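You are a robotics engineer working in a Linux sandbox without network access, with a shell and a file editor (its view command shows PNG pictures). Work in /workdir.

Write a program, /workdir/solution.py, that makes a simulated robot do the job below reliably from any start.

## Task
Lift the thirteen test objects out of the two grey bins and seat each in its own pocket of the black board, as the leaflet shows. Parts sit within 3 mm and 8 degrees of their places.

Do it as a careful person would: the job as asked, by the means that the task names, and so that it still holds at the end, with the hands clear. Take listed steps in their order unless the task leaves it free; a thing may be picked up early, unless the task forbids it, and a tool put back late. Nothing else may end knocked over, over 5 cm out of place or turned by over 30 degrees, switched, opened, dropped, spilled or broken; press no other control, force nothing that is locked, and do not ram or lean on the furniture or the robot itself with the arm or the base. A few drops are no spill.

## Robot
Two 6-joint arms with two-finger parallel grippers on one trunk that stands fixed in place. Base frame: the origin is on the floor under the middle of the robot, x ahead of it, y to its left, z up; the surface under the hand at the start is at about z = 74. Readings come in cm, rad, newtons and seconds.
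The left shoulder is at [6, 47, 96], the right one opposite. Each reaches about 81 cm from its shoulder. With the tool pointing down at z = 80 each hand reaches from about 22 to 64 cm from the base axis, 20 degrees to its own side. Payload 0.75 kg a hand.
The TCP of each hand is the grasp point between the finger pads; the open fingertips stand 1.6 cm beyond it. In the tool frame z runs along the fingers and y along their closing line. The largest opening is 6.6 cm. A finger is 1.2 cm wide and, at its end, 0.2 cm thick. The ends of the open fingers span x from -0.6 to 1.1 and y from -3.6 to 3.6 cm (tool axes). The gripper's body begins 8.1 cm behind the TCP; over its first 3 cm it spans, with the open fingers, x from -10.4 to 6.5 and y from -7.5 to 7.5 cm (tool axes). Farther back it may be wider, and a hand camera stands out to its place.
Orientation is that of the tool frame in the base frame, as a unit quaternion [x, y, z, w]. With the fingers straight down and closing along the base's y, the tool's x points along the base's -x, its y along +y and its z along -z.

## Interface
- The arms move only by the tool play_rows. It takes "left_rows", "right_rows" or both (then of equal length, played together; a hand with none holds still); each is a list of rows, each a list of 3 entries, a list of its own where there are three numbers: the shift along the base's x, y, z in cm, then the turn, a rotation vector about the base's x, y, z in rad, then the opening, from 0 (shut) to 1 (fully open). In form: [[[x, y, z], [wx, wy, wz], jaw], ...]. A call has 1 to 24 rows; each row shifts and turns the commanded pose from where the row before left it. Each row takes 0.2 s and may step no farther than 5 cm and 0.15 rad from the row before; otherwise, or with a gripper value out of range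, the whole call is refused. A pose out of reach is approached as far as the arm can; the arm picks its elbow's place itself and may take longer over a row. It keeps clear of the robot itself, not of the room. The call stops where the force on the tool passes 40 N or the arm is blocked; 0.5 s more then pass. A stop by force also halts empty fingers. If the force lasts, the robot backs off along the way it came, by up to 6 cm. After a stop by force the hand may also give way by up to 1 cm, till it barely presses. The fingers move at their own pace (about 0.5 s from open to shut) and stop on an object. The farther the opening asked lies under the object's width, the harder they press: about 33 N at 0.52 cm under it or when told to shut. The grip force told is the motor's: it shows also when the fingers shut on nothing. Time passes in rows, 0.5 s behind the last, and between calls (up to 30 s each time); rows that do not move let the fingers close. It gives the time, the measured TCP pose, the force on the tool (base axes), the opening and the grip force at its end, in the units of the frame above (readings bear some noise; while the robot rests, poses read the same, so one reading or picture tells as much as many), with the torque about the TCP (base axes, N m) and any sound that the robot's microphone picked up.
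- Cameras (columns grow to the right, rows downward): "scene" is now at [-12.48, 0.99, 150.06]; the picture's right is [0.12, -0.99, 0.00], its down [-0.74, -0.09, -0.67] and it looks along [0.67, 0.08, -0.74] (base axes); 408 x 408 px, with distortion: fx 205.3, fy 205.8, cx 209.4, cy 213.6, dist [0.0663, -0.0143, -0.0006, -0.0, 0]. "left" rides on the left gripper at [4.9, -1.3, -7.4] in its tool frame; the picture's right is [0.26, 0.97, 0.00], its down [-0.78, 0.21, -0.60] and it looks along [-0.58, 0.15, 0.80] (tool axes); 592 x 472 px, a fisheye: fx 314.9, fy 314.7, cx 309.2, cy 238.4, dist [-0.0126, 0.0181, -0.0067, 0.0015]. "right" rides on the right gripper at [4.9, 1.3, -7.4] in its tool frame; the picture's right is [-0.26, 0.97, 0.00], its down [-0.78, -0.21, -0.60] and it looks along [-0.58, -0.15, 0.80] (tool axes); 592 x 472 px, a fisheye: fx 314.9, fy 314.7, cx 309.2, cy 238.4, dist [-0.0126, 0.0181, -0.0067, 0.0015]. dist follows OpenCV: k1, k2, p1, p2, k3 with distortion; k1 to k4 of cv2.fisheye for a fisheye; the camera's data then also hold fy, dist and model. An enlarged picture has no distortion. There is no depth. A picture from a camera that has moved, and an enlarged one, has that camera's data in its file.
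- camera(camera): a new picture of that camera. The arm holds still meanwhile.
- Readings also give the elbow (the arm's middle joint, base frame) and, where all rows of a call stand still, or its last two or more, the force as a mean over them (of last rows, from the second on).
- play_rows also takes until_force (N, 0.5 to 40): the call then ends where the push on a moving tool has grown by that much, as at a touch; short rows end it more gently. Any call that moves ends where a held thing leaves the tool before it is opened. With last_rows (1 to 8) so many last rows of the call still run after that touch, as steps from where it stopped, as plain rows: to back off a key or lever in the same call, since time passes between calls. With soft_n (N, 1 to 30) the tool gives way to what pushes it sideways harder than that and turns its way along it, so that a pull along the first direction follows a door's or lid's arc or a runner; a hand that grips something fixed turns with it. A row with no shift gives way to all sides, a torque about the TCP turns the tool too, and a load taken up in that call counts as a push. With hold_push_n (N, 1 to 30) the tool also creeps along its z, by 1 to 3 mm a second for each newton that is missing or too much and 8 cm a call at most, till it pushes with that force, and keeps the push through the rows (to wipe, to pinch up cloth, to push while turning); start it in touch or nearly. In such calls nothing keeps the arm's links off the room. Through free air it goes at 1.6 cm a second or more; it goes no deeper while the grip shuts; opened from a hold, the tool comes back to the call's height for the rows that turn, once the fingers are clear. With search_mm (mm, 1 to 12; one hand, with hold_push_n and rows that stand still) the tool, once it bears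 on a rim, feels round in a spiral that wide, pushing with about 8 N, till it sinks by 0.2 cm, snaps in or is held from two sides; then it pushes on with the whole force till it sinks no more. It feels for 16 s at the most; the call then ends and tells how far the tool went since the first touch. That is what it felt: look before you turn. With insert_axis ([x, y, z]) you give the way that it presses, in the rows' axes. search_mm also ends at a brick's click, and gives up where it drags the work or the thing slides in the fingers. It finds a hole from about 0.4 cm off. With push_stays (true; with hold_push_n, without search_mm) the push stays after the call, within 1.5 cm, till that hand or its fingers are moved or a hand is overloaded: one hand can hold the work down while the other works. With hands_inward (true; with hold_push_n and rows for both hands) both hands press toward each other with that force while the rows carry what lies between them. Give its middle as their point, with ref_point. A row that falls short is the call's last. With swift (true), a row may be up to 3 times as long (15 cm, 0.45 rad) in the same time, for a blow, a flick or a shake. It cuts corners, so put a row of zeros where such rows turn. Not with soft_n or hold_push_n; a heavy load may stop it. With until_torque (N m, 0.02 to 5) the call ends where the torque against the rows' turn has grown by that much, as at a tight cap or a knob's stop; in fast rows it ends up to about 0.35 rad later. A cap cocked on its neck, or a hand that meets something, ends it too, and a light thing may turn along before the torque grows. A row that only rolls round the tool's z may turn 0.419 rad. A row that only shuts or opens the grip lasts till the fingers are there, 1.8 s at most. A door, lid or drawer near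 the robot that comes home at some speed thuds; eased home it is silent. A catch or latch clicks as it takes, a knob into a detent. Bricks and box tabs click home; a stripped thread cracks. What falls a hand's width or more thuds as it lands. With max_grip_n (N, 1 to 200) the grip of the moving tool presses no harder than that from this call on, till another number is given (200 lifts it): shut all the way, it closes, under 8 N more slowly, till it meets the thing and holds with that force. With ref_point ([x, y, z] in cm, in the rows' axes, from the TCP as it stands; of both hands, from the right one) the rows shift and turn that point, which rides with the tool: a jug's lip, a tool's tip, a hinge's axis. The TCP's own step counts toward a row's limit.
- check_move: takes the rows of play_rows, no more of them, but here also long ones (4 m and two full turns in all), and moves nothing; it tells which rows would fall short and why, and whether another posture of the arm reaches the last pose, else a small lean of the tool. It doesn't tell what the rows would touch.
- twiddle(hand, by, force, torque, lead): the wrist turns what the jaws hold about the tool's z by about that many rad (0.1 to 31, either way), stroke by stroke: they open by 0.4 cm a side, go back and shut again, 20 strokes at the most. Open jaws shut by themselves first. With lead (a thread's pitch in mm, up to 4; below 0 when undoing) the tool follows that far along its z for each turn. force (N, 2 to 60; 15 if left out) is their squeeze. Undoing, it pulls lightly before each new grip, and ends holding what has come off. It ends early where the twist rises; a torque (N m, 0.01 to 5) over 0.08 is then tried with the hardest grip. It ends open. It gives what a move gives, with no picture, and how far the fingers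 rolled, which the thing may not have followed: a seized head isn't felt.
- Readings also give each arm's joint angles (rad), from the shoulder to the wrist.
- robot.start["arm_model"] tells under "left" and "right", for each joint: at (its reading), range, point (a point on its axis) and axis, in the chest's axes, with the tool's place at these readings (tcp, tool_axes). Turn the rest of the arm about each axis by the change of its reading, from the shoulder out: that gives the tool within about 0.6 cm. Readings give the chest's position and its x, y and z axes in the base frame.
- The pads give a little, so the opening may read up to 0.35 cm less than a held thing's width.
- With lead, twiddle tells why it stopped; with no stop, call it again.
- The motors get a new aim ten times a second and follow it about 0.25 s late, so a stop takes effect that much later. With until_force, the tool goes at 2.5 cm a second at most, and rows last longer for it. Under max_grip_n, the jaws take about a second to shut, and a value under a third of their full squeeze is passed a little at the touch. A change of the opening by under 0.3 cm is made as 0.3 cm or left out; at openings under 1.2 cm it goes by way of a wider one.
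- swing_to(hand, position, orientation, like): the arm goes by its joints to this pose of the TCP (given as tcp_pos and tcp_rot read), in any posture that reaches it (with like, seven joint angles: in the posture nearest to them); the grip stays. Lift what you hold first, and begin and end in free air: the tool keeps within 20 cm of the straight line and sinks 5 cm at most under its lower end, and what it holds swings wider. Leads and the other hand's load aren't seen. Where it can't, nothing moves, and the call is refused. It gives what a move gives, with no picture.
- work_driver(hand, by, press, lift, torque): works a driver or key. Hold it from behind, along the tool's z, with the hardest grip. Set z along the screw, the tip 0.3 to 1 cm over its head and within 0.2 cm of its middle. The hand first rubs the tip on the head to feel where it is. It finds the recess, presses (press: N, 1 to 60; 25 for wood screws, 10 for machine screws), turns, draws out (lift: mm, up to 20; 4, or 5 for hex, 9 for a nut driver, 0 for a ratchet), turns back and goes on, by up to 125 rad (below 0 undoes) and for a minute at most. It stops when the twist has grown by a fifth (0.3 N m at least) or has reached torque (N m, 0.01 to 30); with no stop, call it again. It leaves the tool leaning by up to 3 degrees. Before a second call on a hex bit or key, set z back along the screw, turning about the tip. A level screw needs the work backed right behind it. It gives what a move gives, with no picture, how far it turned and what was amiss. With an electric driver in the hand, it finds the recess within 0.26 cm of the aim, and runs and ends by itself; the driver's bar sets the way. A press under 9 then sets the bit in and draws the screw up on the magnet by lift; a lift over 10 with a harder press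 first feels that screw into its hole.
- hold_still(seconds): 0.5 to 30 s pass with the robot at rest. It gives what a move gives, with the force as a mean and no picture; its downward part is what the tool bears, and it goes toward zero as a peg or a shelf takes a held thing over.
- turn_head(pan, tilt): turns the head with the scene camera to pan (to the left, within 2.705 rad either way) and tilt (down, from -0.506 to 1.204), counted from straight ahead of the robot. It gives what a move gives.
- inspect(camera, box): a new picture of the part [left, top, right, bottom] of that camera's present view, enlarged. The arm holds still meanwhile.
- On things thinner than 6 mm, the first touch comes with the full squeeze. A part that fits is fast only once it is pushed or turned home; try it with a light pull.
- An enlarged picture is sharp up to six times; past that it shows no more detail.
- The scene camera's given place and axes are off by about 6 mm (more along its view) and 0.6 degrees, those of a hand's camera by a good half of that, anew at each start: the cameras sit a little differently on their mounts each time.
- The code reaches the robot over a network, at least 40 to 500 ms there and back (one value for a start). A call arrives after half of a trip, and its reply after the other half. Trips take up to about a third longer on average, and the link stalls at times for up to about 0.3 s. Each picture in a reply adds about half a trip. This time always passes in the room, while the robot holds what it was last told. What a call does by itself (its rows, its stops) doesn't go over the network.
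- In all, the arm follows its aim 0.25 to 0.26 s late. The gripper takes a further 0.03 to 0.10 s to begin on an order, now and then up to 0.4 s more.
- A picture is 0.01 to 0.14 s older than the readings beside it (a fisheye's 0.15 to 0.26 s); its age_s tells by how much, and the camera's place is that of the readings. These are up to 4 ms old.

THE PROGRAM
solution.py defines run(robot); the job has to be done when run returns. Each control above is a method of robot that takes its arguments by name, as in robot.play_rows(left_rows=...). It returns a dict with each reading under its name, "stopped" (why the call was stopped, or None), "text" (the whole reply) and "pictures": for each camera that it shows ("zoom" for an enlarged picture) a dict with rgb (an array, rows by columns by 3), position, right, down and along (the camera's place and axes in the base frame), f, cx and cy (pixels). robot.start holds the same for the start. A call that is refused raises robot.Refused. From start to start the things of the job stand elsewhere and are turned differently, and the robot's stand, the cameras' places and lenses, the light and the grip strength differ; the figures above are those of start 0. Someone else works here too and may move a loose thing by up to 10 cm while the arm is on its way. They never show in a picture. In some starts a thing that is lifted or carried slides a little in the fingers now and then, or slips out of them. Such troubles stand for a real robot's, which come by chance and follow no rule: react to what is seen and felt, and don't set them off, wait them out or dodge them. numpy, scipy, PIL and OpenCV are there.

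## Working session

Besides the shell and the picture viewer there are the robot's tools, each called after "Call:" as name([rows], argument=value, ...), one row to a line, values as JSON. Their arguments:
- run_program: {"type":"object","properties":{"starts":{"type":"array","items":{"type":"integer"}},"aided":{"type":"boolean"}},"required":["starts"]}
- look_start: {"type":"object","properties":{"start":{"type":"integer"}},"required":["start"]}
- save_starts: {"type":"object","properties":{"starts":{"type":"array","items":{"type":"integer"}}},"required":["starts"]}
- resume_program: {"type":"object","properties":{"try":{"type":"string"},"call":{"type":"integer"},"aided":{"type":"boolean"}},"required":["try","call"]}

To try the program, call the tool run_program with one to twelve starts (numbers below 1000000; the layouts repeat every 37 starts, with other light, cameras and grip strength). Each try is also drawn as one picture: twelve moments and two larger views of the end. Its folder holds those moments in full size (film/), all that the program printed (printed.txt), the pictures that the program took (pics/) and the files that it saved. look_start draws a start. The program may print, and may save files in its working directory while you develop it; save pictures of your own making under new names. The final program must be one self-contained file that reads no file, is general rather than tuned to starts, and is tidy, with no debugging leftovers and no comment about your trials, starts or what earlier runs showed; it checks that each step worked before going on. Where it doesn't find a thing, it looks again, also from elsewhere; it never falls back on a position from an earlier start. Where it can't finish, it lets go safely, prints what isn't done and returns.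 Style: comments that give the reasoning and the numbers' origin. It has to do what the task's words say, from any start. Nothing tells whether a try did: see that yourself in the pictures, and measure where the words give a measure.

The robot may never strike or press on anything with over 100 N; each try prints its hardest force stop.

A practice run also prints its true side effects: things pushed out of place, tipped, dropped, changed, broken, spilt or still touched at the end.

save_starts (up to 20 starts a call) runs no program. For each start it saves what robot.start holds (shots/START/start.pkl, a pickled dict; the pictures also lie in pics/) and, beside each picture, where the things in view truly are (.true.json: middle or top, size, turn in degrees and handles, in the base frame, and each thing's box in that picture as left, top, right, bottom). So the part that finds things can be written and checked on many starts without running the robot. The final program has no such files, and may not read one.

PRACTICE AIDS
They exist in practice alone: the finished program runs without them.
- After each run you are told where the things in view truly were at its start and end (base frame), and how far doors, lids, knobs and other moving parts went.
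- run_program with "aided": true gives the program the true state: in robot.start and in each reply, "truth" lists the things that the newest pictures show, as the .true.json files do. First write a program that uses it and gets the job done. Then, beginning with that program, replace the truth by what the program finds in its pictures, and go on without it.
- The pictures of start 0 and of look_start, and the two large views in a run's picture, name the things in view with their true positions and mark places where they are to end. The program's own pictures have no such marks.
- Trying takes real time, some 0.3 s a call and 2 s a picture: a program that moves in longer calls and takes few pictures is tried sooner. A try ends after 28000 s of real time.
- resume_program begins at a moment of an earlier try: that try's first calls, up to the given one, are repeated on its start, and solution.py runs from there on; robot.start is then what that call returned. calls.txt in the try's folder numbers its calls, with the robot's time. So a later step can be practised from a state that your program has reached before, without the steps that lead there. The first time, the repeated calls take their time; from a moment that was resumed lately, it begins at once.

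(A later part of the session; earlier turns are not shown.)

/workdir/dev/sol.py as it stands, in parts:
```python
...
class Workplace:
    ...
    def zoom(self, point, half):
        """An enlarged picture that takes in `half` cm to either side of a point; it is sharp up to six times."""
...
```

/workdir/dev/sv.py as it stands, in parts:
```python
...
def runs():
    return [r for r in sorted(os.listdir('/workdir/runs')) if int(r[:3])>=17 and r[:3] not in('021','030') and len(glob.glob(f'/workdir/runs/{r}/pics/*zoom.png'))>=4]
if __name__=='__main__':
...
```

Call:
run_program(starts=[2034,2015,2027,2008,2026,1998,2002,2003,2006,2007,2009,2029])

```text
start 2034: the program ran to its end; ended at 1154 s after 572 calls; force stops 0; side effects: none; picture: runs/039_start2034/film.png
truly, at the start (base frame, cm): cross block middle [64.7, -41.0, 76.0], turned 49.0 degrees; small skittle middle [55.4, 40.7, 77.6], turned 21.0 degrees; triangle block middle [47.6, -28.3, 76.0], turned -66.0 degrees; oval block middle [62.4, 36.5, 75.9], turned 34.0 degrees; test cube middle [46.7, -39.1, 76.0], turned -55.0 degrees; wooden spool middle [56.5, -42.1, 76.6], turned -101.0 degrees; t-shaped block middle [62.7, 28.5, 76.0], turned -16.0 degrees; wooden ball middle [50.0, 33.6, 76.5], turned 99.0 degrees; test bar middle [63.0, -33.3, 75.9], turned -89.0 degrees; steel cylinder middle [52.6, 25.8, 76.8], turned -82.0 degrees; half-round block middle [47.8, 26.7, 76.0], turned 98.0 degrees; hexagon block middle [46.2, 40.8, 76.1], turned -54.0 degrees; rubber slab middle [56.8, -28.4, 75.8], turned -136.0 degrees
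truly, at the end (base frame, cm): cross block middle [62.1, 10.6, 76.2], turned -180.0 degrees; small skittle middle [62.0, 3.4, 77.8], turned -89.0 degrees; triangle block middle [61.7, -4.1, 76.2], turned 150.0 degrees; oval block middle [62.1, -10.5, 76.1], turned 91.0 degrees; test cube middle [55.1, 13.9, 76.2], turned 90.0 degrees; wooden spool middle [55.1, 7.0, 76.8], turned -131.0 degrees; t-shaped block middle [54.1, -0.1, 76.2], turned -90.0 degrees; wooden ball middle [54.9, -6.9, 76.7], turned 29.0 degrees; test bar middle [55.0, -14.1, 76.1], turned -90.0 degrees; steel cylinder middle [47.9, 10.5, 77.0], turned 8.0 degrees; half-round block middle [48.1, 3.5, 76.2], turned -90.0 degrees; hexagon block middle [48.0, -3.6, 76.3], turned 30.0 degrees; rubber slab middle [48.0, -10.4, 76.0], turned -90.0 degrees
All thirteen parts are seated.

start 2015: the program ran to its end; ended at 1085 s after 507 calls; force stops 0; side effects: none; picture: runs/039_start2015/film.png
truly, at the start (base frame, cm): cross block middle [62.2, -46.6, 76.0], turned -4.0 degrees; small skittle middle [64.3, 39.0, 77.6], turned 51.0 degrees; triangle block middle [52.7, -36.4, 76.0], turned -67.0 degrees; oval block middle [47.4, 33.1, 75.9], turned 88.0 degrees; test cube middle [61.3, -38.1, 76.0], turned -132.0 degrees; wooden spool middle [62.1, -31.8, 76.6], turned 141.0 degrees; t-shaped block middle [53.6, 21.1, 76.0], turned -94.0 degrees; wooden ball middle [64.9, 22.3, 76.5], turned -97.0 degrees; test bar middle [50.9, -29.8, 75.9], turned 11.0 degrees; steel cylinder middle [53.4, 27.8, 76.8], turned 147.0 degrees; half-round block middle [63.6, 33.7, 76.0], turned 169.0 degrees; hexagon block middle [57.0, 35.1, 76.1], turned -56.0 degrees; rubber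 slab middle [47.1, -43.4, 75.8], turned 36.0 degrees
truly, at the end (base frame, cm): cross block middle [62.0, 5.4, 76.2], turned 1.0 degrees; small skittle middle [61.9, -1.5, 77.8], turned 131.0 degrees; triangle block middle [61.6, -7.9, 76.2], turned 31.0 degrees; oval block middle [62.1, -15.5, 76.1], turned 91.0 degrees; test cube middle [55.0, 9.0, 76.2], turned 0.0 degrees; wooden spool middle [55.0, 2.1, 76.8], turned 131.0 degrees; t-shaped block middle [54.2, -5.0, 76.2], turned -90.0 degrees; wooden ball middle [55.1, -12.2, 76.7], turned -108.0 degrees; test bar middle [55.0, -19.1, 76.1], turned 90.0 degrees; steel cylinder middle [47.9, 5.5, 77.0], turned 117.0 degrees; half-round block middle [48.1, -1.5, 76.2], turned -91.0 degrees; hexagon block middle [47.9, -8.5, 76.3], turned -30.0 degrees; rubber slab middle [47.9, -15.6, 76.0], turned 90.0 degrees
All thirteen parts are seated.

start 2027: the program ran to its end; ended at 1085 s after 461 calls; force stops 0; side effects: none; picture: runs/039_start2027/film.png
truly, at the start (base frame, cm): cross block middle [53.4, -29.6, 76.0], turned -130.0 degrees; small skittle middle [63.8, 32.8, 77.6], turned -110.0 degrees; triangle block middle [46.4, -30.5, 76.0], turned -100.0 degrees; oval block middle [54.1, 42.6, 75.9], turned 58.0 degrees; test cube middle [60.4, -27.4, 76.0], turned -15.0 degrees; wooden spool middle [44.3, -19.2, 76.6], turned -29.0 degrees; t-shaped block middle [55.5, 35.9, 76.0], turned -168.0 degrees; wooden ball middle [44.4, 31.1, 76.5], turned -105.0 degrees; test bar middle [52.9, -21.4, 75.9], turned -47.0 degrees; steel cylinder middle [49.9, 34.6, 76.8], turned 149.0 degrees; half-round block middle [45.6, 46.8, 76.0], turned -104.0 degrees; hexagon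 block middle [45.2, 40.1, 76.1], turned -169.0 degrees; rubber slab middle [61.2, -33.7, 75.8], turned -90.0 degrees
truly, at the end (base frame, cm): cross block middle [61.9, 15.4, 76.2], turned 90.0 degrees; small skittle middle [62.0, 8.6, 77.8], turned -161.0 degrees; triangle block middle [61.6, 2.1, 76.2], turned 31.0 degrees; oval block middle [62.1, -5.5, 76.1], turned -90.0 degrees; test cube middle [54.9, 19.1, 76.2], turned 0.0 degrees; wooden spool middle [55.0, 12.0, 76.8], turned -9.0 degrees; t-shaped block middle [54.3, 5.0, 76.2], turned -90.0 degrees; wooden ball middle [54.9, -1.9, 76.7], turned -153.0 degrees; test bar middle [55.0, -8.9, 76.1], turned 89.0 degrees; steel cylinder middle [48.0, 15.5, 77.0], turned -171.0 degrees; half-round block middle [48.1, 8.6, 76.2], turned -90.0 degrees; hexagon block middle [47.9, 1.5, 76.3], turned 150.0 degrees; rubber slab middle [48.0, -5.5, 76.0], turned -90.0 degrees
All thirteen parts are seated.

start 2008: the program ran to its end; ended at 1056 s after 494 calls; force stops 0; side effects: none; picture: runs/039_start2008/film.png
truly, at the start (base frame, cm): cross block middle [61.9, -22.0, 76.0], turned -126.0 degrees; small skittle middle [63.7, 49.1, 77.6], turned -70.0 degrees; triangle block middle [53.1, -29.2, 76.0], turned -129.0 degrees; oval block middle [49.7, 31.4, 75.9], turned 138.0 degrees; test cube middle [70.1, -22.4, 76.0], turned 144.0 degrees; wooden spool middle [64.5, -29.9, 76.6], turned 47.0 degrees; t-shaped block middle [56.5, 32.7, 76.0], turned 68.0 degrees; wooden ball middle [56.7, 39.2, 76.5], turned -91.0 degrees; test bar middle [51.4, -20.2, 75.9], turned -121.0 degrees; steel cylinder middle [64.2, 32.9, 76.8], turned -170.0 degrees; half-round block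 middle [67.7, 43.3, 76.0], turned 119.0 degrees; hexagon block middle [54.1, 45.4, 76.1], turned -103.0 degrees; rubber slab middle [60.1, -36.6, 75.8], turned -8.0 degrees
truly, at the end (base frame, cm): cross block middle [67.0, 15.5, 76.2], turned 0.0 degrees; small skittle middle [67.0, 8.6, 77.8], turned -169.0 degrees; triangle block middle [67.6, 1.5, 76.2], turned -90.0 degrees; oval block middle [66.9, -5.5, 76.1], turned 89.0 degrees; test cube middle [59.9, 18.9, 76.2], turned 179.0 degrees; wooden spool middle [60.0, 12.0, 76.8], turned 118.0 degrees; t-shaped block middle [59.2, 5.0, 76.2], turned -89.0 degrees; wooden ball middle [59.9, -2.0, 76.7], turned -81.0 degrees; test bar middle [60.0, -9.0, 76.1], turned 90.0 degrees; steel cylinder middle [53.0, 15.5, 77.0], turned 171.0 degrees; half-round block middle [53.2, 8.6, 76.2], turned -90.0 degrees; hexagon block middle [52.9, 1.5, 76.3], turned -30.0 degrees; rubber slab middle [53.0, -5.6, 76.0], turned 90.0 degrees
All thirteen parts are seated.

start 2026: the program ran to its end; ended at 1107 s after 458 calls; force stops 0; side effects: none; picture: runs/039_start2026/film.png
truly, at the start (base frame, cm): cross block middle [58.5, -31.2, 76.0], turned 51.0 degrees; small skittle middle [65.0, 47.4, 77.6], turned -85.0 degrees; triangle block middle [69.7, -28.4, 76.0], turned 92.0 degrees; oval block middle [49.8, 42.8, 75.9], turned -109.0 degrees; test cube middle [66.7, -22.4, 76.0], turned -62.0 degrees; wooden spool middle [50.9, -32.8, 76.6], turned -152.0 degrees; t-shaped block middle [70.4, 46.3, 76.0], turned -84.0 degrees; wooden ball middle [66.5, 38.2, 76.5], turned -162.0 degrees; test bar middle [53.8, -23.0, 75.9], turned -5.0 degrees; steel cylinder middle [61.6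, 32.3, 76.8], turned -120.0 degrees; half-round block middle [54.4, 35.0, 76.0], turned -94.0 degrees; hexagon block middle [55.4, 45.3, 76.1], turned -80.0 degrees; rubber slab middle [59.8, -38.3, 75.8], turned 8.0 degrees
truly, at the end (base frame, cm): cross block middle [67.1, 15.6, 76.2], turned 90.0 degrees; small skittle middle [67.0, 8.5, 77.8], turned -144.0 degrees; triangle block middle [66.6, 2.1, 76.2], turned 29.0 degrees; oval block middle [66.9, -5.4, 76.1], turned -91.0 degrees; test cube middle [59.9, 19.1, 76.2], turned 90.0 degrees; wooden spool middle [59.9, 12.0, 76.8], turned -52.0 degrees; t-shaped block middle [59.1, 4.9, 76.2], turned -90.0 degrees; wooden ball middle [59.9, -1.9, 76.7], turned 135.0 degrees; test bar middle [60.0, -9.0, 76.1], turned -91.0 degrees; steel cylinder middle [52.9, 15.5, 77.0], turned -130.0 degrees; half-round block middle [53.1, 8.5, 76.2], turned -91.0 degrees; hexagon block middle [52.9, 1.6, 76.3], turned -150.0 degrees; rubber slab middle [52.9, -5.5, 76.0], turned -90.0 degrees
All thirteen parts are seated.

start 1998: the program ran to its end; ended at 1367 s after 614 calls; force stops 0; side effects: none; picture: runs/039_start1998/film.png
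truly, at the start (base frame, cm): cross block middle [62.7, -32.3, 76.0], turned 93.0 degrees; small skittle middle [45.6, 45.3, 77.6], turned 164.0 degrees; triangle block middle [64.1, -21.1, 76.0], turned 180.0 degrees; oval block middle [53.4, 43.8, 75.9], turned -172.0 degrees; test cube middle [56.1, -35.3, 76.0], turned 142.0 degrees; wooden spool middle [48.5, -28.6, 76.6], turned 90.0 degrees; t-shaped block middle [62.2, 35.2, 76.0], turned -95.0 degrees; wooden ball middle [49.0, 37.3, 76.5], turned -70.0 degrees; test bar middle [57.0, -19.5, 75.9], turned 9.0 degrees; steel cylinder middle [55.8, 29.9, 76.8], turned -102.0 degrees; half-round block middle [48.9, 28.0, 76.0], turned 168.0 degrees; hexagon block middle [62.2, 45.6, 76.1], turned 20.0 degrees; rubber slab middle [52.6, -23.7, 75.8], turned -7.0 degrees
truly, at the end (base frame, cm): cross block middle [61.9, 15.5, 76.2], turned -90.0 degrees; small skittle middle [62.0, 8.6, 77.8], turned -116.0 degrees; triangle block middle [61.7, 1.0, 76.2], turned 150.0 degrees; oval block middle [62.1, -5.5, 76.1], turned -91.0 degrees; test cube middle [55.0, 19.1, 76.2], turned 0.0 degrees; wooden spool middle [55.0, 12.0, 76.8], turned 99.0 degrees; t-shaped block middle [54.3, 5.0, 76.2], turned -90.0 degrees; wooden ball middle [55.0, -2.1, 76.7], turned -105.0 degrees; test bar middle [55.0, -9.0, 76.1], turned -90.0 degrees; steel cylinder middle [48.0, 15.5, 77.0], turned -77.0 degrees; half-round block middle [48.1, 8.6, 76.2], turned -90.0 degrees; hexagon block middle [48.0, 1.5, 76.3], turned 31.0 degrees; rubber slab middle [48.0, -5.5, 76.0], turned 91.0 degrees
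All thirteen parts are seated.

start 2002: the program ran to its end; ended at 1082 s after 479 calls; force stops 0; side effects: none; picture: runs/039_start2002/film.png
truly, at the start (base frame, cm): cross block middle [51.3, -19.8, 76.0], turned 162.0 degrees; small skittle middle [62.6, 45.6, 77.6], turned -19.0 degrees; triangle block middle [47.3, -28.5, 76.0], turned -128.0 degrees; oval block middle [50.6, 34.8, 75.9], turned 86.0 degrees; test cube middle [60.3, -19.6, 76.0], turned -59.0 degrees; wooden spool middle [62.4, -30.7, 76.6], turned -88.0 degrees; t-shaped block middle [63.8, 29.6, 76.0], turned 114.0 degrees; wooden ball middle [57.0, 29.4, 76.5], turned -131.0 degrees; test bar middle [54.6, -30.1, 75.9], turned -176.0 degrees; steel cylinder middle [48.6, 27.6, 76.8], turned 80.0 degrees; half-round block middle [62.8, 40.7, 76.0], turned -169.0 degrees; hexagon block middle [54.4, 42.4, 76.1], turned -32.0 degrees; rubber slab middle [63.1, -24.9, 75.8], turned -1.0 degrees
truly, at the end (base frame, cm): cross block middle [62.0, 15.6, 76.2], turned -90.0 degrees; small skittle middle [62.0, 8.5, 77.8], turned 2.0 degrees; triangle block middle [61.7, 2.2, 76.2], turned 30.0 degrees; oval block middle [62.0, -5.5, 76.1], turned 90.0 degrees; test cube middle [55.0, 19.1, 76.2], turned 0.0 degrees; wooden spool middle [55.0, 12.1, 76.8], turned 13.0 degrees; t-shaped block middle [54.2, 5.0, 76.2], turned -91.0 degrees; wooden ball middle [55.0, -2.0, 76.7], turned 119.0 degrees; test bar middle [55.0, -8.9, 76.1], turned -91.0 degrees; steel cylinder middle [48.0, 15.6, 77.0], turned 90.0 degrees; half-round block middle [48.1, 8.6, 76.2], turned -90.0 degrees; hexagon block middle [48.0, 1.5, 76.3], turned -90.0 degrees; rubber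 slab middle [48.1, -5.4, 76.0], turned 90.0 degrees
All thirteen parts are seated.

start 2003: the program ran to its end; ended at 1006 s after 457 calls; force stops 0; side effects: none; picture: runs/039_start2003/film.png
truly, at the start (base frame, cm): cross block middle [51.3, -23.9, 76.0], turned -94.0 degrees; small skittle middle [53.6, 36.3, 77.6], turned -148.0 degrees; triangle block middle [47.2, -34.5, 76.0], turned -53.0 degrees; oval block middle [47.6, 37.2, 75.9], turned 84.0 degrees; test cube middle [60.3, -24.8, 76.0], turned -86.0 degrees; wooden spool middle [44.5, -27.6, 76.6], turned -147.0 degrees; t-shaped block middle [47.2, 30.1, 76.0], turned -42.0 degrees; wooden ball middle [62.5, 37.9, 76.5], turned -154.0 degrees; test bar middle [61.4, -31.2, 75.9], turned 115.0 degrees; steel cylinder middle [65.1, 30.2, 76.8], turned 3.0 degrees; half-round block middle [52.2, 42.5, 76.0], turned -4.0 degrees; hexagon block middle [62.5, 45.0, 76.1], turned -35.0 degrees; rubber slab middle [55.6, -36.0, 75.8], turned 78.0 degrees
truly, at the end (base frame, cm): cross block middle [61.9, 15.5, 76.2], turned 0.0 degrees; small skittle middle [62.1, 8.5, 77.8], turned -118.0 degrees; triangle block middle [62.6, 1.6, 76.2], turned -90.0 degrees; oval block middle [61.9, -5.5, 76.1], turned 90.0 degrees; test cube middle [55.0, 18.9, 76.2], turned 90.0 degrees; wooden spool middle [55.0, 12.0, 76.8], turned -88.0 degrees; t-shaped block middle [54.2, 4.9, 76.2], turned -90.0 degrees; wooden ball middle [54.9, -2.0, 76.7], turned 125.0 degrees; test bar middle [55.0, -8.9, 76.1], turned -89.0 degrees; steel cylinder middle [48.0, 15.5, 77.0], turned 3.0 degrees; half-round block middle [48.1, 8.5, 76.2], turned -91.0 degrees; hexagon block middle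 [47.9, 1.5, 76.3], turned -30.0 degrees; rubber slab middle [48.0, -5.5, 76.0], turned 90.0 degrees
All thirteen parts are seated.

start 2006: the program ran to its end; ended at 1085 s after 483 calls; force stops 0; side effects: none; picture: runs/039_start2006/film.png
truly, at the start (base frame, cm): cross block middle [57.4, -21.0, 76.0], turned 6.0 degrees; small skittle middle [58.1, 45.8, 77.6], turned -56.0 degrees; triangle block middle [48.5, -28.2, 76.0], turned -126.0 degrees; oval block middle [45.3, 47.2, 75.9], turned 71.0 degrees; test cube middle [55.8, -28.1, 76.0], turned -155.0 degrees; wooden spool middle [59.0, -35.1, 76.6], turned -32.0 degrees; t-shaped block middle [62.7, 34.0, 76.0], turned 19.0 degrees; wooden ball middle [55.0, 34.6, 76.5], turned -82.0 degrees; test bar middle [49.3, -20.1, 75.9], turned 153.0 degrees; steel cylinder middle [51.6, 46.5, 76.8], turned -115.0 degrees; half-round block middle [62.7, 40.2, 76.0], turned -7.0 degrees; hexagon block middle [51.0, 41.3, 76.1], turned -90.0 degrees; rubber slab middle [62.2, -28.0, 75.8], turned 109.0 degrees
truly, at the end (base frame, cm): cross block middle [62.1, 15.6, 76.2], turned 90.0 degrees; small skittle middle [62.1, 8.5, 77.8], turned -176.0 degrees; triangle block middle [62.6, 1.6, 76.2], turned -89.0 degrees; oval block middle [62.0, -5.5, 76.1], turned -92.0 degrees; test cube middle [54.9, 19.1, 76.2], turned 0.0 degrees; wooden spool middle [55.0, 12.0, 76.8], turned 58.0 degrees; t-shaped block middle [54.1, 5.0, 76.2], turned -90.0 degrees; wooden ball middle [54.8, -2.1, 76.7], turned -61.0 degrees; test bar middle [55.0, -9.0, 76.1], turned 90.0 degrees; steel cylinder middle [48.0, 15.5, 77.0], turned -83.0 degrees; half-round block middle [48.2,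 8.5, 76.2], turned -90.0 degrees; hexagon block middle [48.0, 1.6, 76.3], turned -31.0 degrees; rubber slab middle [48.0, -5.6, 76.0], turned 90.0 degrees
All thirteen parts are seated.

start 2007: the program ran to its end; ended at 1093 s after 470 calls; force stops 0; side effects: none; picture: runs/039_start2007/film.png
truly, at the start (base frame, cm): cross block middle [64.3, -30.3, 76.0], turned -78.0 degrees; small skittle middle [54.6, 45.3, 77.6], turned 10.0 degrees; triangle block middle [48.5, -29.8, 76.0], turned 17.0 degrees; oval block middle [47.6, 38.1, 75.9], turned -30.0 degrees; test cube middle [55.8, -25.0, 76.0], turned 90.0 degrees; wooden spool middle [51.5, -36.3, 76.6], turned 19.0 degrees; t-shaped block middle [61.3, 30.6, 76.0], turned -75.0 degrees; wooden ball middle [55.8, 37.6, 76.5], turned -105.0 degrees; test bar middle [48.8, -21.4, 75.9], turned -79.0 degrees; steel cylinder middle [51.7, 30.5, 76.8], turned -22.0 degrees; half-round block middle [62.6, 46.2, 76.0], turned -108.0 degrees; hexagon block middle [46.2, 30.6, 76.1], turned -142.0 degrees; rubber slab middle [57.1, -31.1, 75.8], turned 8.0 degrees
truly, at the end (base frame, cm): cross block middle [62.1, 15.6, 76.2], turned 90.0 degrees; small skittle middle [62.0, 8.6, 77.8], turned 30.0 degrees; triangle block middle [62.8, 1.5, 76.2], turned -90.0 degrees; oval block middle [62.0, -5.5, 76.1], turned -87.0 degrees; test cube middle [54.9, 19.1, 76.2], turned -90.0 degrees; wooden spool middle [55.0, 12.0, 76.8], turned -1.0 degrees; t-shaped block middle [54.1, 5.1, 76.2], turned -90.0 degrees; wooden ball middle [55.1, -2.1, 76.7], turned -124.0 degrees; test bar middle [55.1, -8.9, 76.1], turned -90.0 degrees; steel cylinder middle [48.0, 15.5, 77.0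], turned 29.0 degrees; half-round block middle [48.2, 8.5, 76.2], turned -89.0 degrees; hexagon block middle [47.9, 1.5, 76.3], turned 150.0 degrees; rubber slab middle [48.0, -5.5, 76.0], turned 91.0 degrees
All thirteen parts are seated.

start 2009: the program ran to its end; ended at 1181 s after 494 calls; force stops 0; side effects: none; picture: runs/039_start2009/film.png
truly, at the start (base frame, cm): cross block middle [65.0, -34.9, 76.0], turned 99.0 degrees; small skittle middle [62.6, 27.2, 77.6], turned 131.0 degrees; triangle block middle [63.8, -48.3, 76.0], turned -2.0 degrees; oval block middle [49.3, 38.1, 75.9], turned -165.0 degrees; test cube middle [59.1, -31.4, 76.0], turned -70.0 degrees; wooden spool middle [60.9, -42.5, 76.6], turned -159.0 degrees; t-shaped block middle [48.3, 30.8, 76.0], turned 6.0 degrees; wooden ball middle [44.2, 23.4, 76.5], turned 28.0 degrees; test bar middle [51.1, -42.3, 75.9], turned -158.0 degrees; steel cylinder middle [56.0, 21.2, 76.8], turned 70.0 degrees; half-round block middle [55.6, 27.2, 76.0], turned 8.0 degrees; hexagon block middle [59.3, 38.1, 76.1], turned -167.0 degrees; rubber slab middle [53.0, -33.0, 75.8], turned 131.0 degrees
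truly, at the end (base frame, cm): cross block middle [61.9, 5.4, 76.2], turned 90.0 degrees; small skittle middle [62.0, -1.5, 77.8], turned 179.0 degrees; triangle block middle [61.8, -9.1, 76.2], turned 150.0 degrees; oval block middle [62.0, -15.5, 76.1], turned 91.0 degrees; test cube middle [55.1, 8.9, 76.2], turned 90.0 degrees; wooden spool middle [55.0, 2.1, 76.8], turned -169.0 degrees; t-shaped block middle [54.2, -5.1, 76.2], turned -90.0 degrees; wooden ball middle [54.9, -12.0, 76.7], turned -18.0 degrees; test bar middle [54.9, -19.0, 76.1], turned -90.0 degrees; steel cylinder middle [48.0, 5.6, 77.0], turned 79.0 degrees; half-round block middle [48.1, -1.5, 76.2], turned -90.0 degrees; hexagon block middle [48.1, -8.5, 76.3], turned 89.0 degrees; rubber slab middle [48.0, -15.5, 76.0], turned -90.0 degrees
All thirteen parts are seated.

start 2029: the program ran to its end; ended at 1096 s after 517 calls; force stops 0; side effects: none; picture: runs/039_start2029/film.png
truly, at the start (base frame, cm): cross block middle [63.2, -38.5, 76.0], turned -65.0 degrees; small skittle middle [58.9, 25.2, 77.6], turned -82.0 degrees; triangle block middle [53.9, -37.4, 76.0], turned -144.0 degrees; oval block middle [53.7, 29.4, 75.9], turned 92.0 degrees; test cube middle [65.3, -32.0, 76.0], turned -178.0 degrees; wooden spool middle [50.2, -29.3, 76.6], turned 131.0 degrees; t-shaped block middle [46.4, 31.4, 76.0], turned 79.0 degrees; wooden ball middle [55.1, 18.6, 76.5], turned -25.0 degrees; test bar middle [47.4, -39.0, 75.9], turned -103.0 degrees; steel cylinder middle [57.4, 35.6, 76.8], turned 139.0 degrees; half-round block middle [64.5, 25.6, 76.0], turned 90.0 degrees; hexagon block middle [64.2, 34.6, 76.1], turned 158.0 degrees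; rubber slab middle [54.9, -45.9, 75.8], turned -76.0 degrees
truly, at the end (base frame, cm): cross block middle [62.0, 5.5, 76.2], turned -1.0 degrees; small skittle middle [62.0, -1.5, 77.8], turned -49.0 degrees; triangle block middle [62.8, -8.5, 76.2], turned -90.0 degrees; oval block middle [61.9, -15.6, 76.1], turned 90.0 degrees; test cube middle [55.1, 9.0, 76.2], turned 0.0 degrees; wooden spool middle [55.0, 2.0, 76.8], turned 102.0 degrees; t-shaped block middle [54.2, -5.1, 76.2], turned -90.0 degrees; wooden ball middle [54.9, -12.0, 76.7], turned 38.0 degrees; test bar middle [54.9, -19.1, 76.1], turned -90.0 degrees; steel cylinder middle [48.0, 5.5, 77.0], turned 109.0 degrees; half-round block middle [48.2, -1.5, 76.2], turned -89.0 degrees; hexagon block middle [47.9, -8.5, 76.3], turned -150.0 degrees; rubber slab middle [47.9, -15.5, 76.0], turned 90.0 degrees
All thirteen parts are seated.
```

```bash
cd /workdir; head -5 runs/039_start1998/calls.txt | cut -c1-200; for r in runs/039_*; do echo "$r hold_still=$(grep -c hold_still $r/calls.txt) inspect=$(grep -c inspect $r/calls.txt) swing=$(grep -c swing_to $r/calls.txt) stopped=$(grep -c -i -E 'stopped|left the tool' $r/calls.txt) | $(cat $r/printed.txt | tr '\n' ' ' | cut -c1-150)"; done
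python - <<'E'
import glob,cv2,numpy as np
ims=[]
for r in sorted(glob.glob('/workdir/runs/039_*')):
    f=sorted(glob.glob(r+'/pics/*zoom.png'))[-1]
    im=cv2.imread(f); h,w=im.shape[:2]
    im=cv2.resize(im[int(.17*h):int(.8*h)],(480,300),interpolation=cv2.INTER_AREA)
    im=(255*(im/255.)**0.75).astype(np.uint8)
    cv2.putText(im,r.split('_')[-1],(4,16),0,0.55,(255,255,255),2)
    ims.append(im)
cv2.imwrite('/workdir/dev/end039.png',np.vstack([np.hstack(ims[i:i+3]) for i in range(0,12,3)]))
E
```

```text
1 1.7 s swing_to
2 4.3 s swing_to
3 5.7 s turn_head
4 6.0 s camera
5 6.4 s inspect
runs/039_start1998 hold_still=1 inspect=6 swing=3 stopped=0 | All thirteen parts are seated. 
runs/039_start2002 hold_still=0 inspect=5 swing=2 stopped=0 | All thirteen parts are seated. 
runs/039_start2003 hold_still=0 inspect=5 swing=2 stopped=0 | All thirteen parts are seated. 
runs/039_start2006 hold_still=0 inspect=5 swing=2 stopped=0 | All thirteen parts are seated. 
runs/039_start2007 hold_still=0 inspect=5 swing=2 stopped=0 | All thirteen parts are seated. 
runs/039_start2008 hold_still=0 inspect=5 swing=2 stopped=0 | All thirteen parts are seated. 
runs/039_start2009 hold_still=0 inspect=5 swing=2 stopped=0 | All thirteen parts are seated. 
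runs/039_start2015 hold_still=0 inspect=5 swing=2 stopped=0 | All thirteen parts are seated. 
runs/039_start2026 hold_still=0 inspect=5 swing=2 stopped=0 | All thirteen parts are seated. 
runs/039_start2027 hold_still=0 inspect=5 swing=2 stopped=0 | All thirteen parts are seated. 
runs/039_start2029 hold_still=0 inspect=5 swing=2 stopped=0 | All thirteen parts are seated. 
runs/039_start2034 hold_still=0 inspect=5 swing=2 stopped=0 | All thirteen parts are seated. 
```

View /workdir/dev/end039.png

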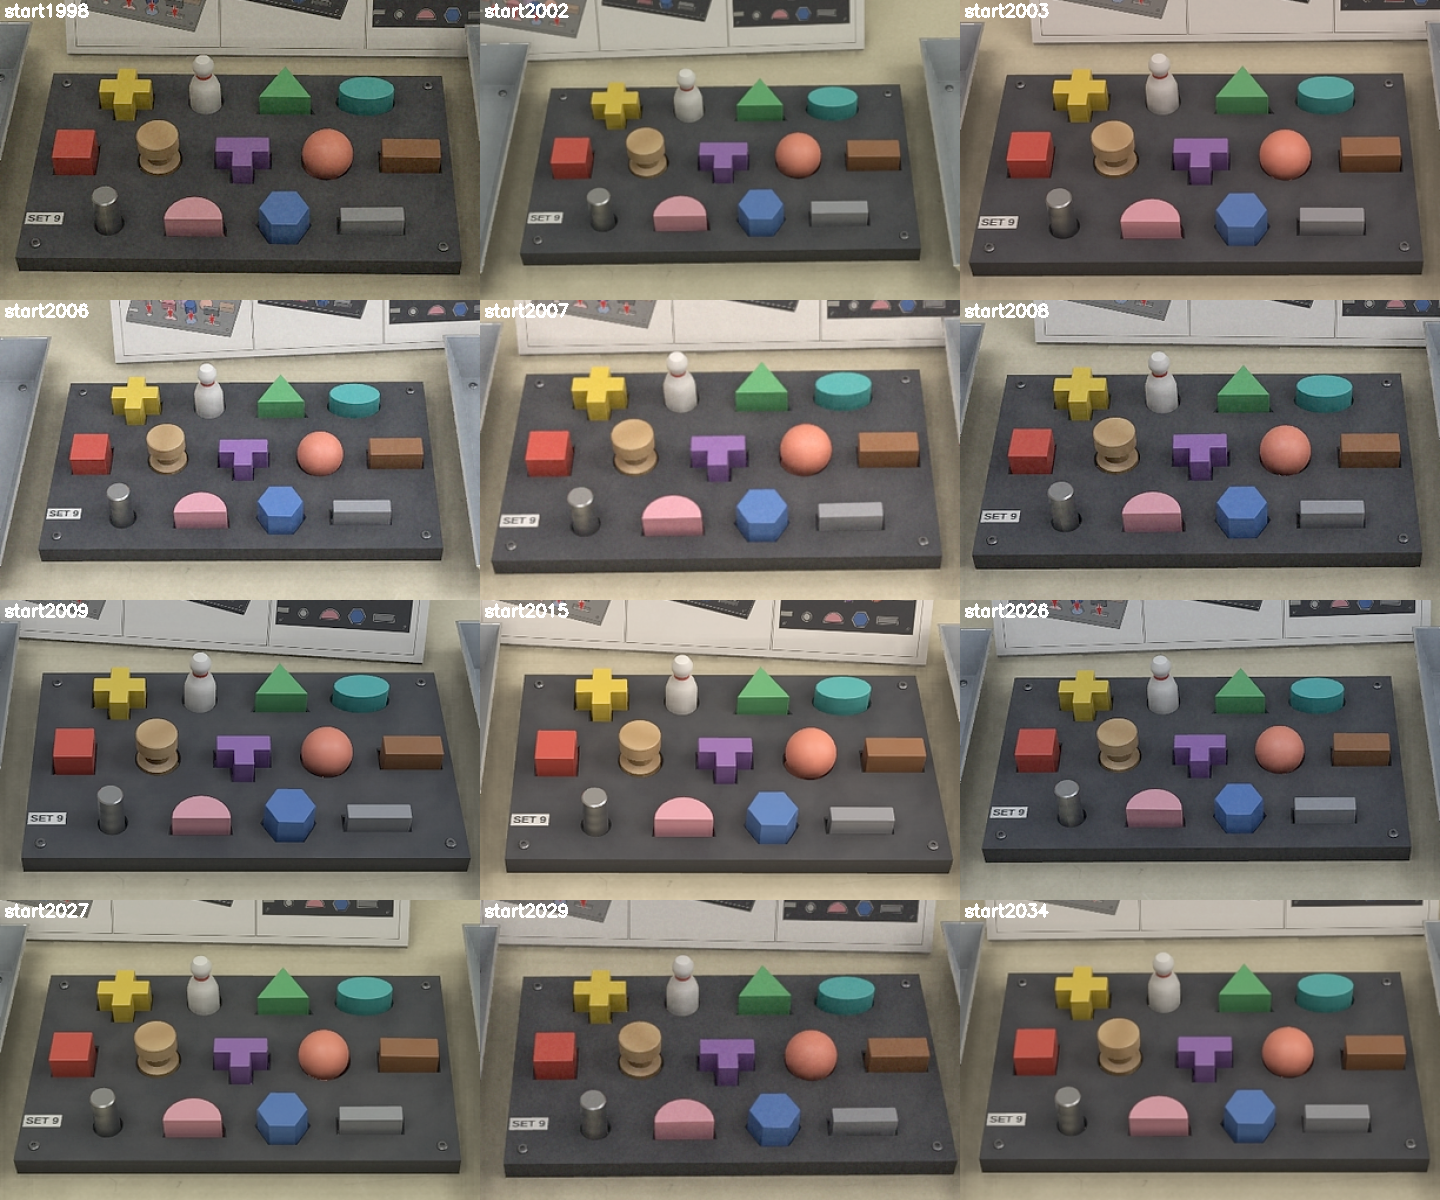

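```bash
cd /workdir; r=runs/039_start1998; grep -n -E "hold_still|inspect|swing_to" $r/calls.txt; ls $r $r/pics | head -30; n=$(grep hold_still $r/calls.txt | cut -d' ' -f1); sed -n "$((n-14)),$((n+25))p" $r/calls.txt | tr '\n' ';'
```

```text
1:1 1.7 s swing_to
2:2 4.3 s swing_to
5:5 6.4 s inspect
6:6 9.1 s inspect
7:7 9.5 s inspect
8:8 9.9 s inspect
583:583 1294.5 s hold_still
584:584 1295.6 s swing_to
589:589 1312.2 s inspect
614:614 1366.6 s inspect
runs/039_start1998:
calls.txt
film
film.png
pics
printed.txt
solution.py

runs/039_start1998/pics:
000_left.json
000_left.png
000_right.json
000_right.png
000_scene.json
000_scene.png
005_scene.json
005_scene.png
006_zoom.json
006_zoom.png
007_zoom.json
007_zoom.png
008_zoom.json
008_zoom.png
009_zoom.json
009_zoom.png
010_right.json
010_right.png
015_right.json
015_right.png
018_right.json
569 1263.6 s play_rows;570 1267.1 s play_rows;571 1267.3 s camera;572 1273.9 s play_rows;573 1274.1 s camera;574 1277.8 s play_rows;575 1278.0 s camera;576 1281.1 s play_rows;577 1281.4 s camera;578 1284.2 s play_rows;579 1285.4 s play_rows;580 1288.7 s play_rows;581 1289.0 s camera;582 1291.7 s play_rows;583 1294.5 s hold_still;584 1295.6 s swing_to;585 1300.2 s play_rows;586 1300.5 s camera;587 1310.1 s play_rows;588 1311.9 s play_rows;589 1312.2 s inspect;590 1319.8 s play_rows;591 1321.8 s play_rows;592 1322.0 s camera;593 1325.4 s play_rows;594 1325.7 s camera;595 1328.8 s play_rows;596 1329.0 s camera;597 1331.7 s play_rows;598 1333.0 s play_rows;599 1336.2 s play_rows;600 1336.5 s camera;601 1341.8 s play_rows;602 1342.1 s camera;603 1344.9 s play_rows;604 1345.3 s camera;605 1348.1 s play_rows;606 1348.4 s camera;607 1351.2 s play_rows;608 1351.6 s camera;
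```

```bash
cd /workdir; python - <<'E'
import glob,cv2,numpy as np,os
r='/workdir/runs/039_start1998'
fs=[f for f in sorted(glob.glob(r+'/pics/*.png')) if int(os.path.basename(f)[:3])>=572][:12]
ims=[]
for f in fs:
    im=cv2.resize(cv2.imread(f),(400,320),interpolation=cv2.INTER_AREA)
    im=(255*(im/255.)**0.75).astype(np.uint8)
    cv2.putText(im,os.path.basename(f),(4,16),0,0.55,(0,255,255),2); ims.append(im)
while len(ims)%4: ims.append(0*ims[0])
cv2.imwrite('/workdir/dev/a.png',np.vstack([np.hstack(ims[i:i+4]) for i in range(0,len(ims),4)]))
E
```

```text
(no output)
```

View /workdir/dev/a.png

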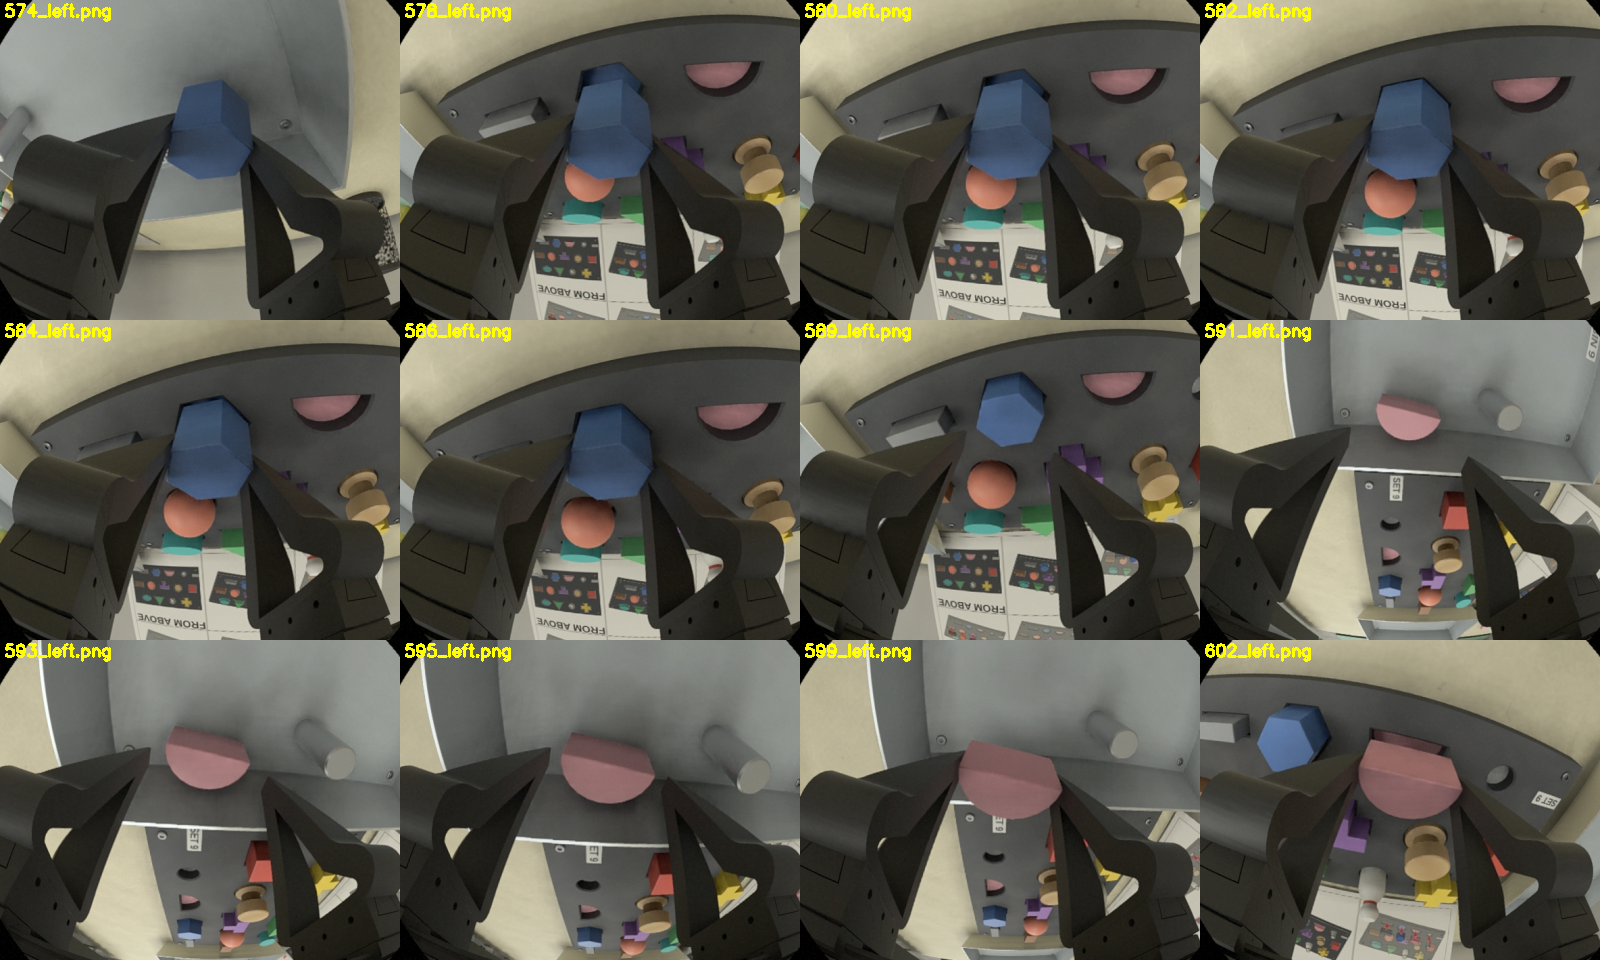

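```bash
cd /workdir; python - <<'E'
import glob,cv2,numpy as np,os
r='/workdir/runs/039_start1998'
fs=sorted(glob.glob(r+'/pics/*.png'))[-16:]
ims=[]
for f in fs:
    im=cv2.resize(cv2.imread(f),(400,320),interpolation=cv2.INTER_AREA)
    im=(255*(im/255.)**0.75).astype(np.uint8)
    cv2.putText(im,os.path.basename(f),(4,16),0,0.55,(0,255,255),2); ims.append(im)
while len(ims)%4: ims.append(0*ims[0])
cv2.imwrite('/workdir/dev/a.png',np.vstack([np.hstack(ims[i:i+4]) for i in range(0,len(ims),4)]))
E
```

```text
(no output)
```

View /workdir/dev/a.png

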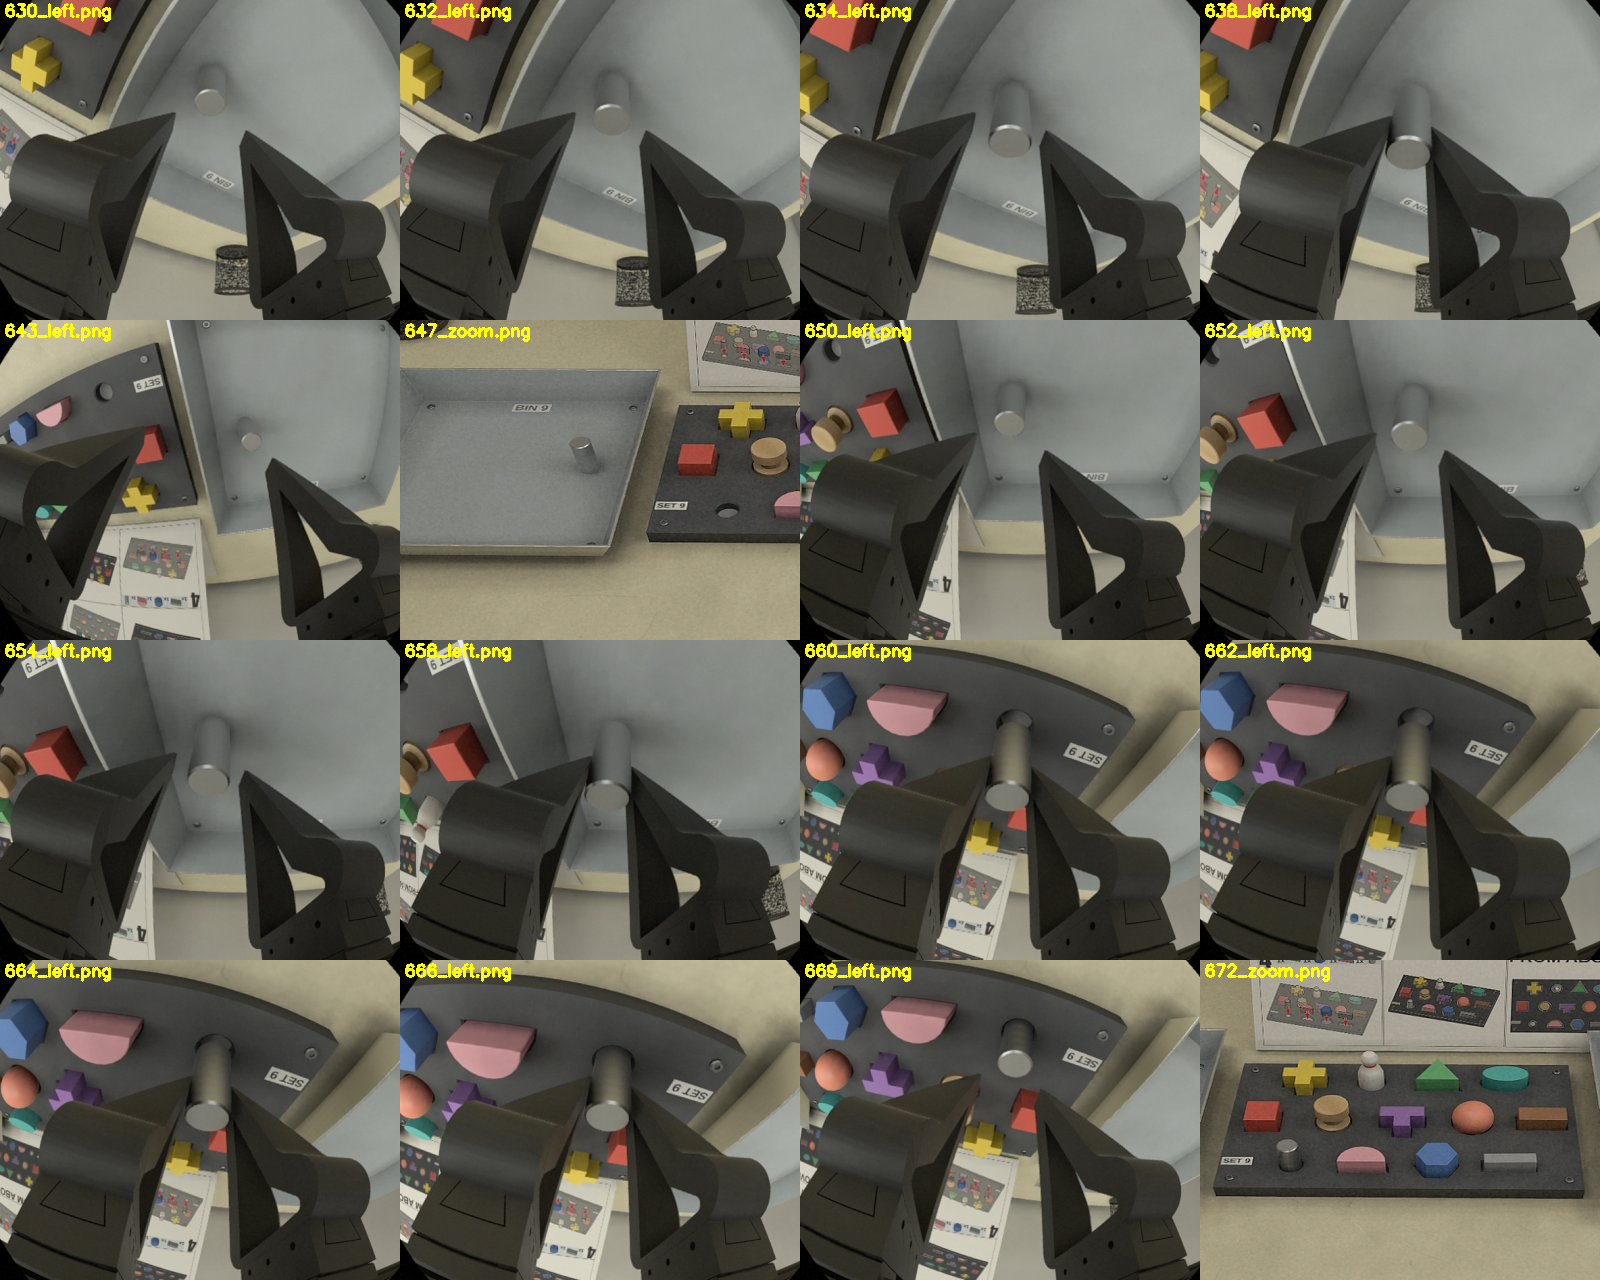

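```bash
cd /workdir
cmp solution.py dev/final_039.py && ls dev/tweak.py
```

```text
ls: cannot access 'dev/tweak.py': No such file or directory
```

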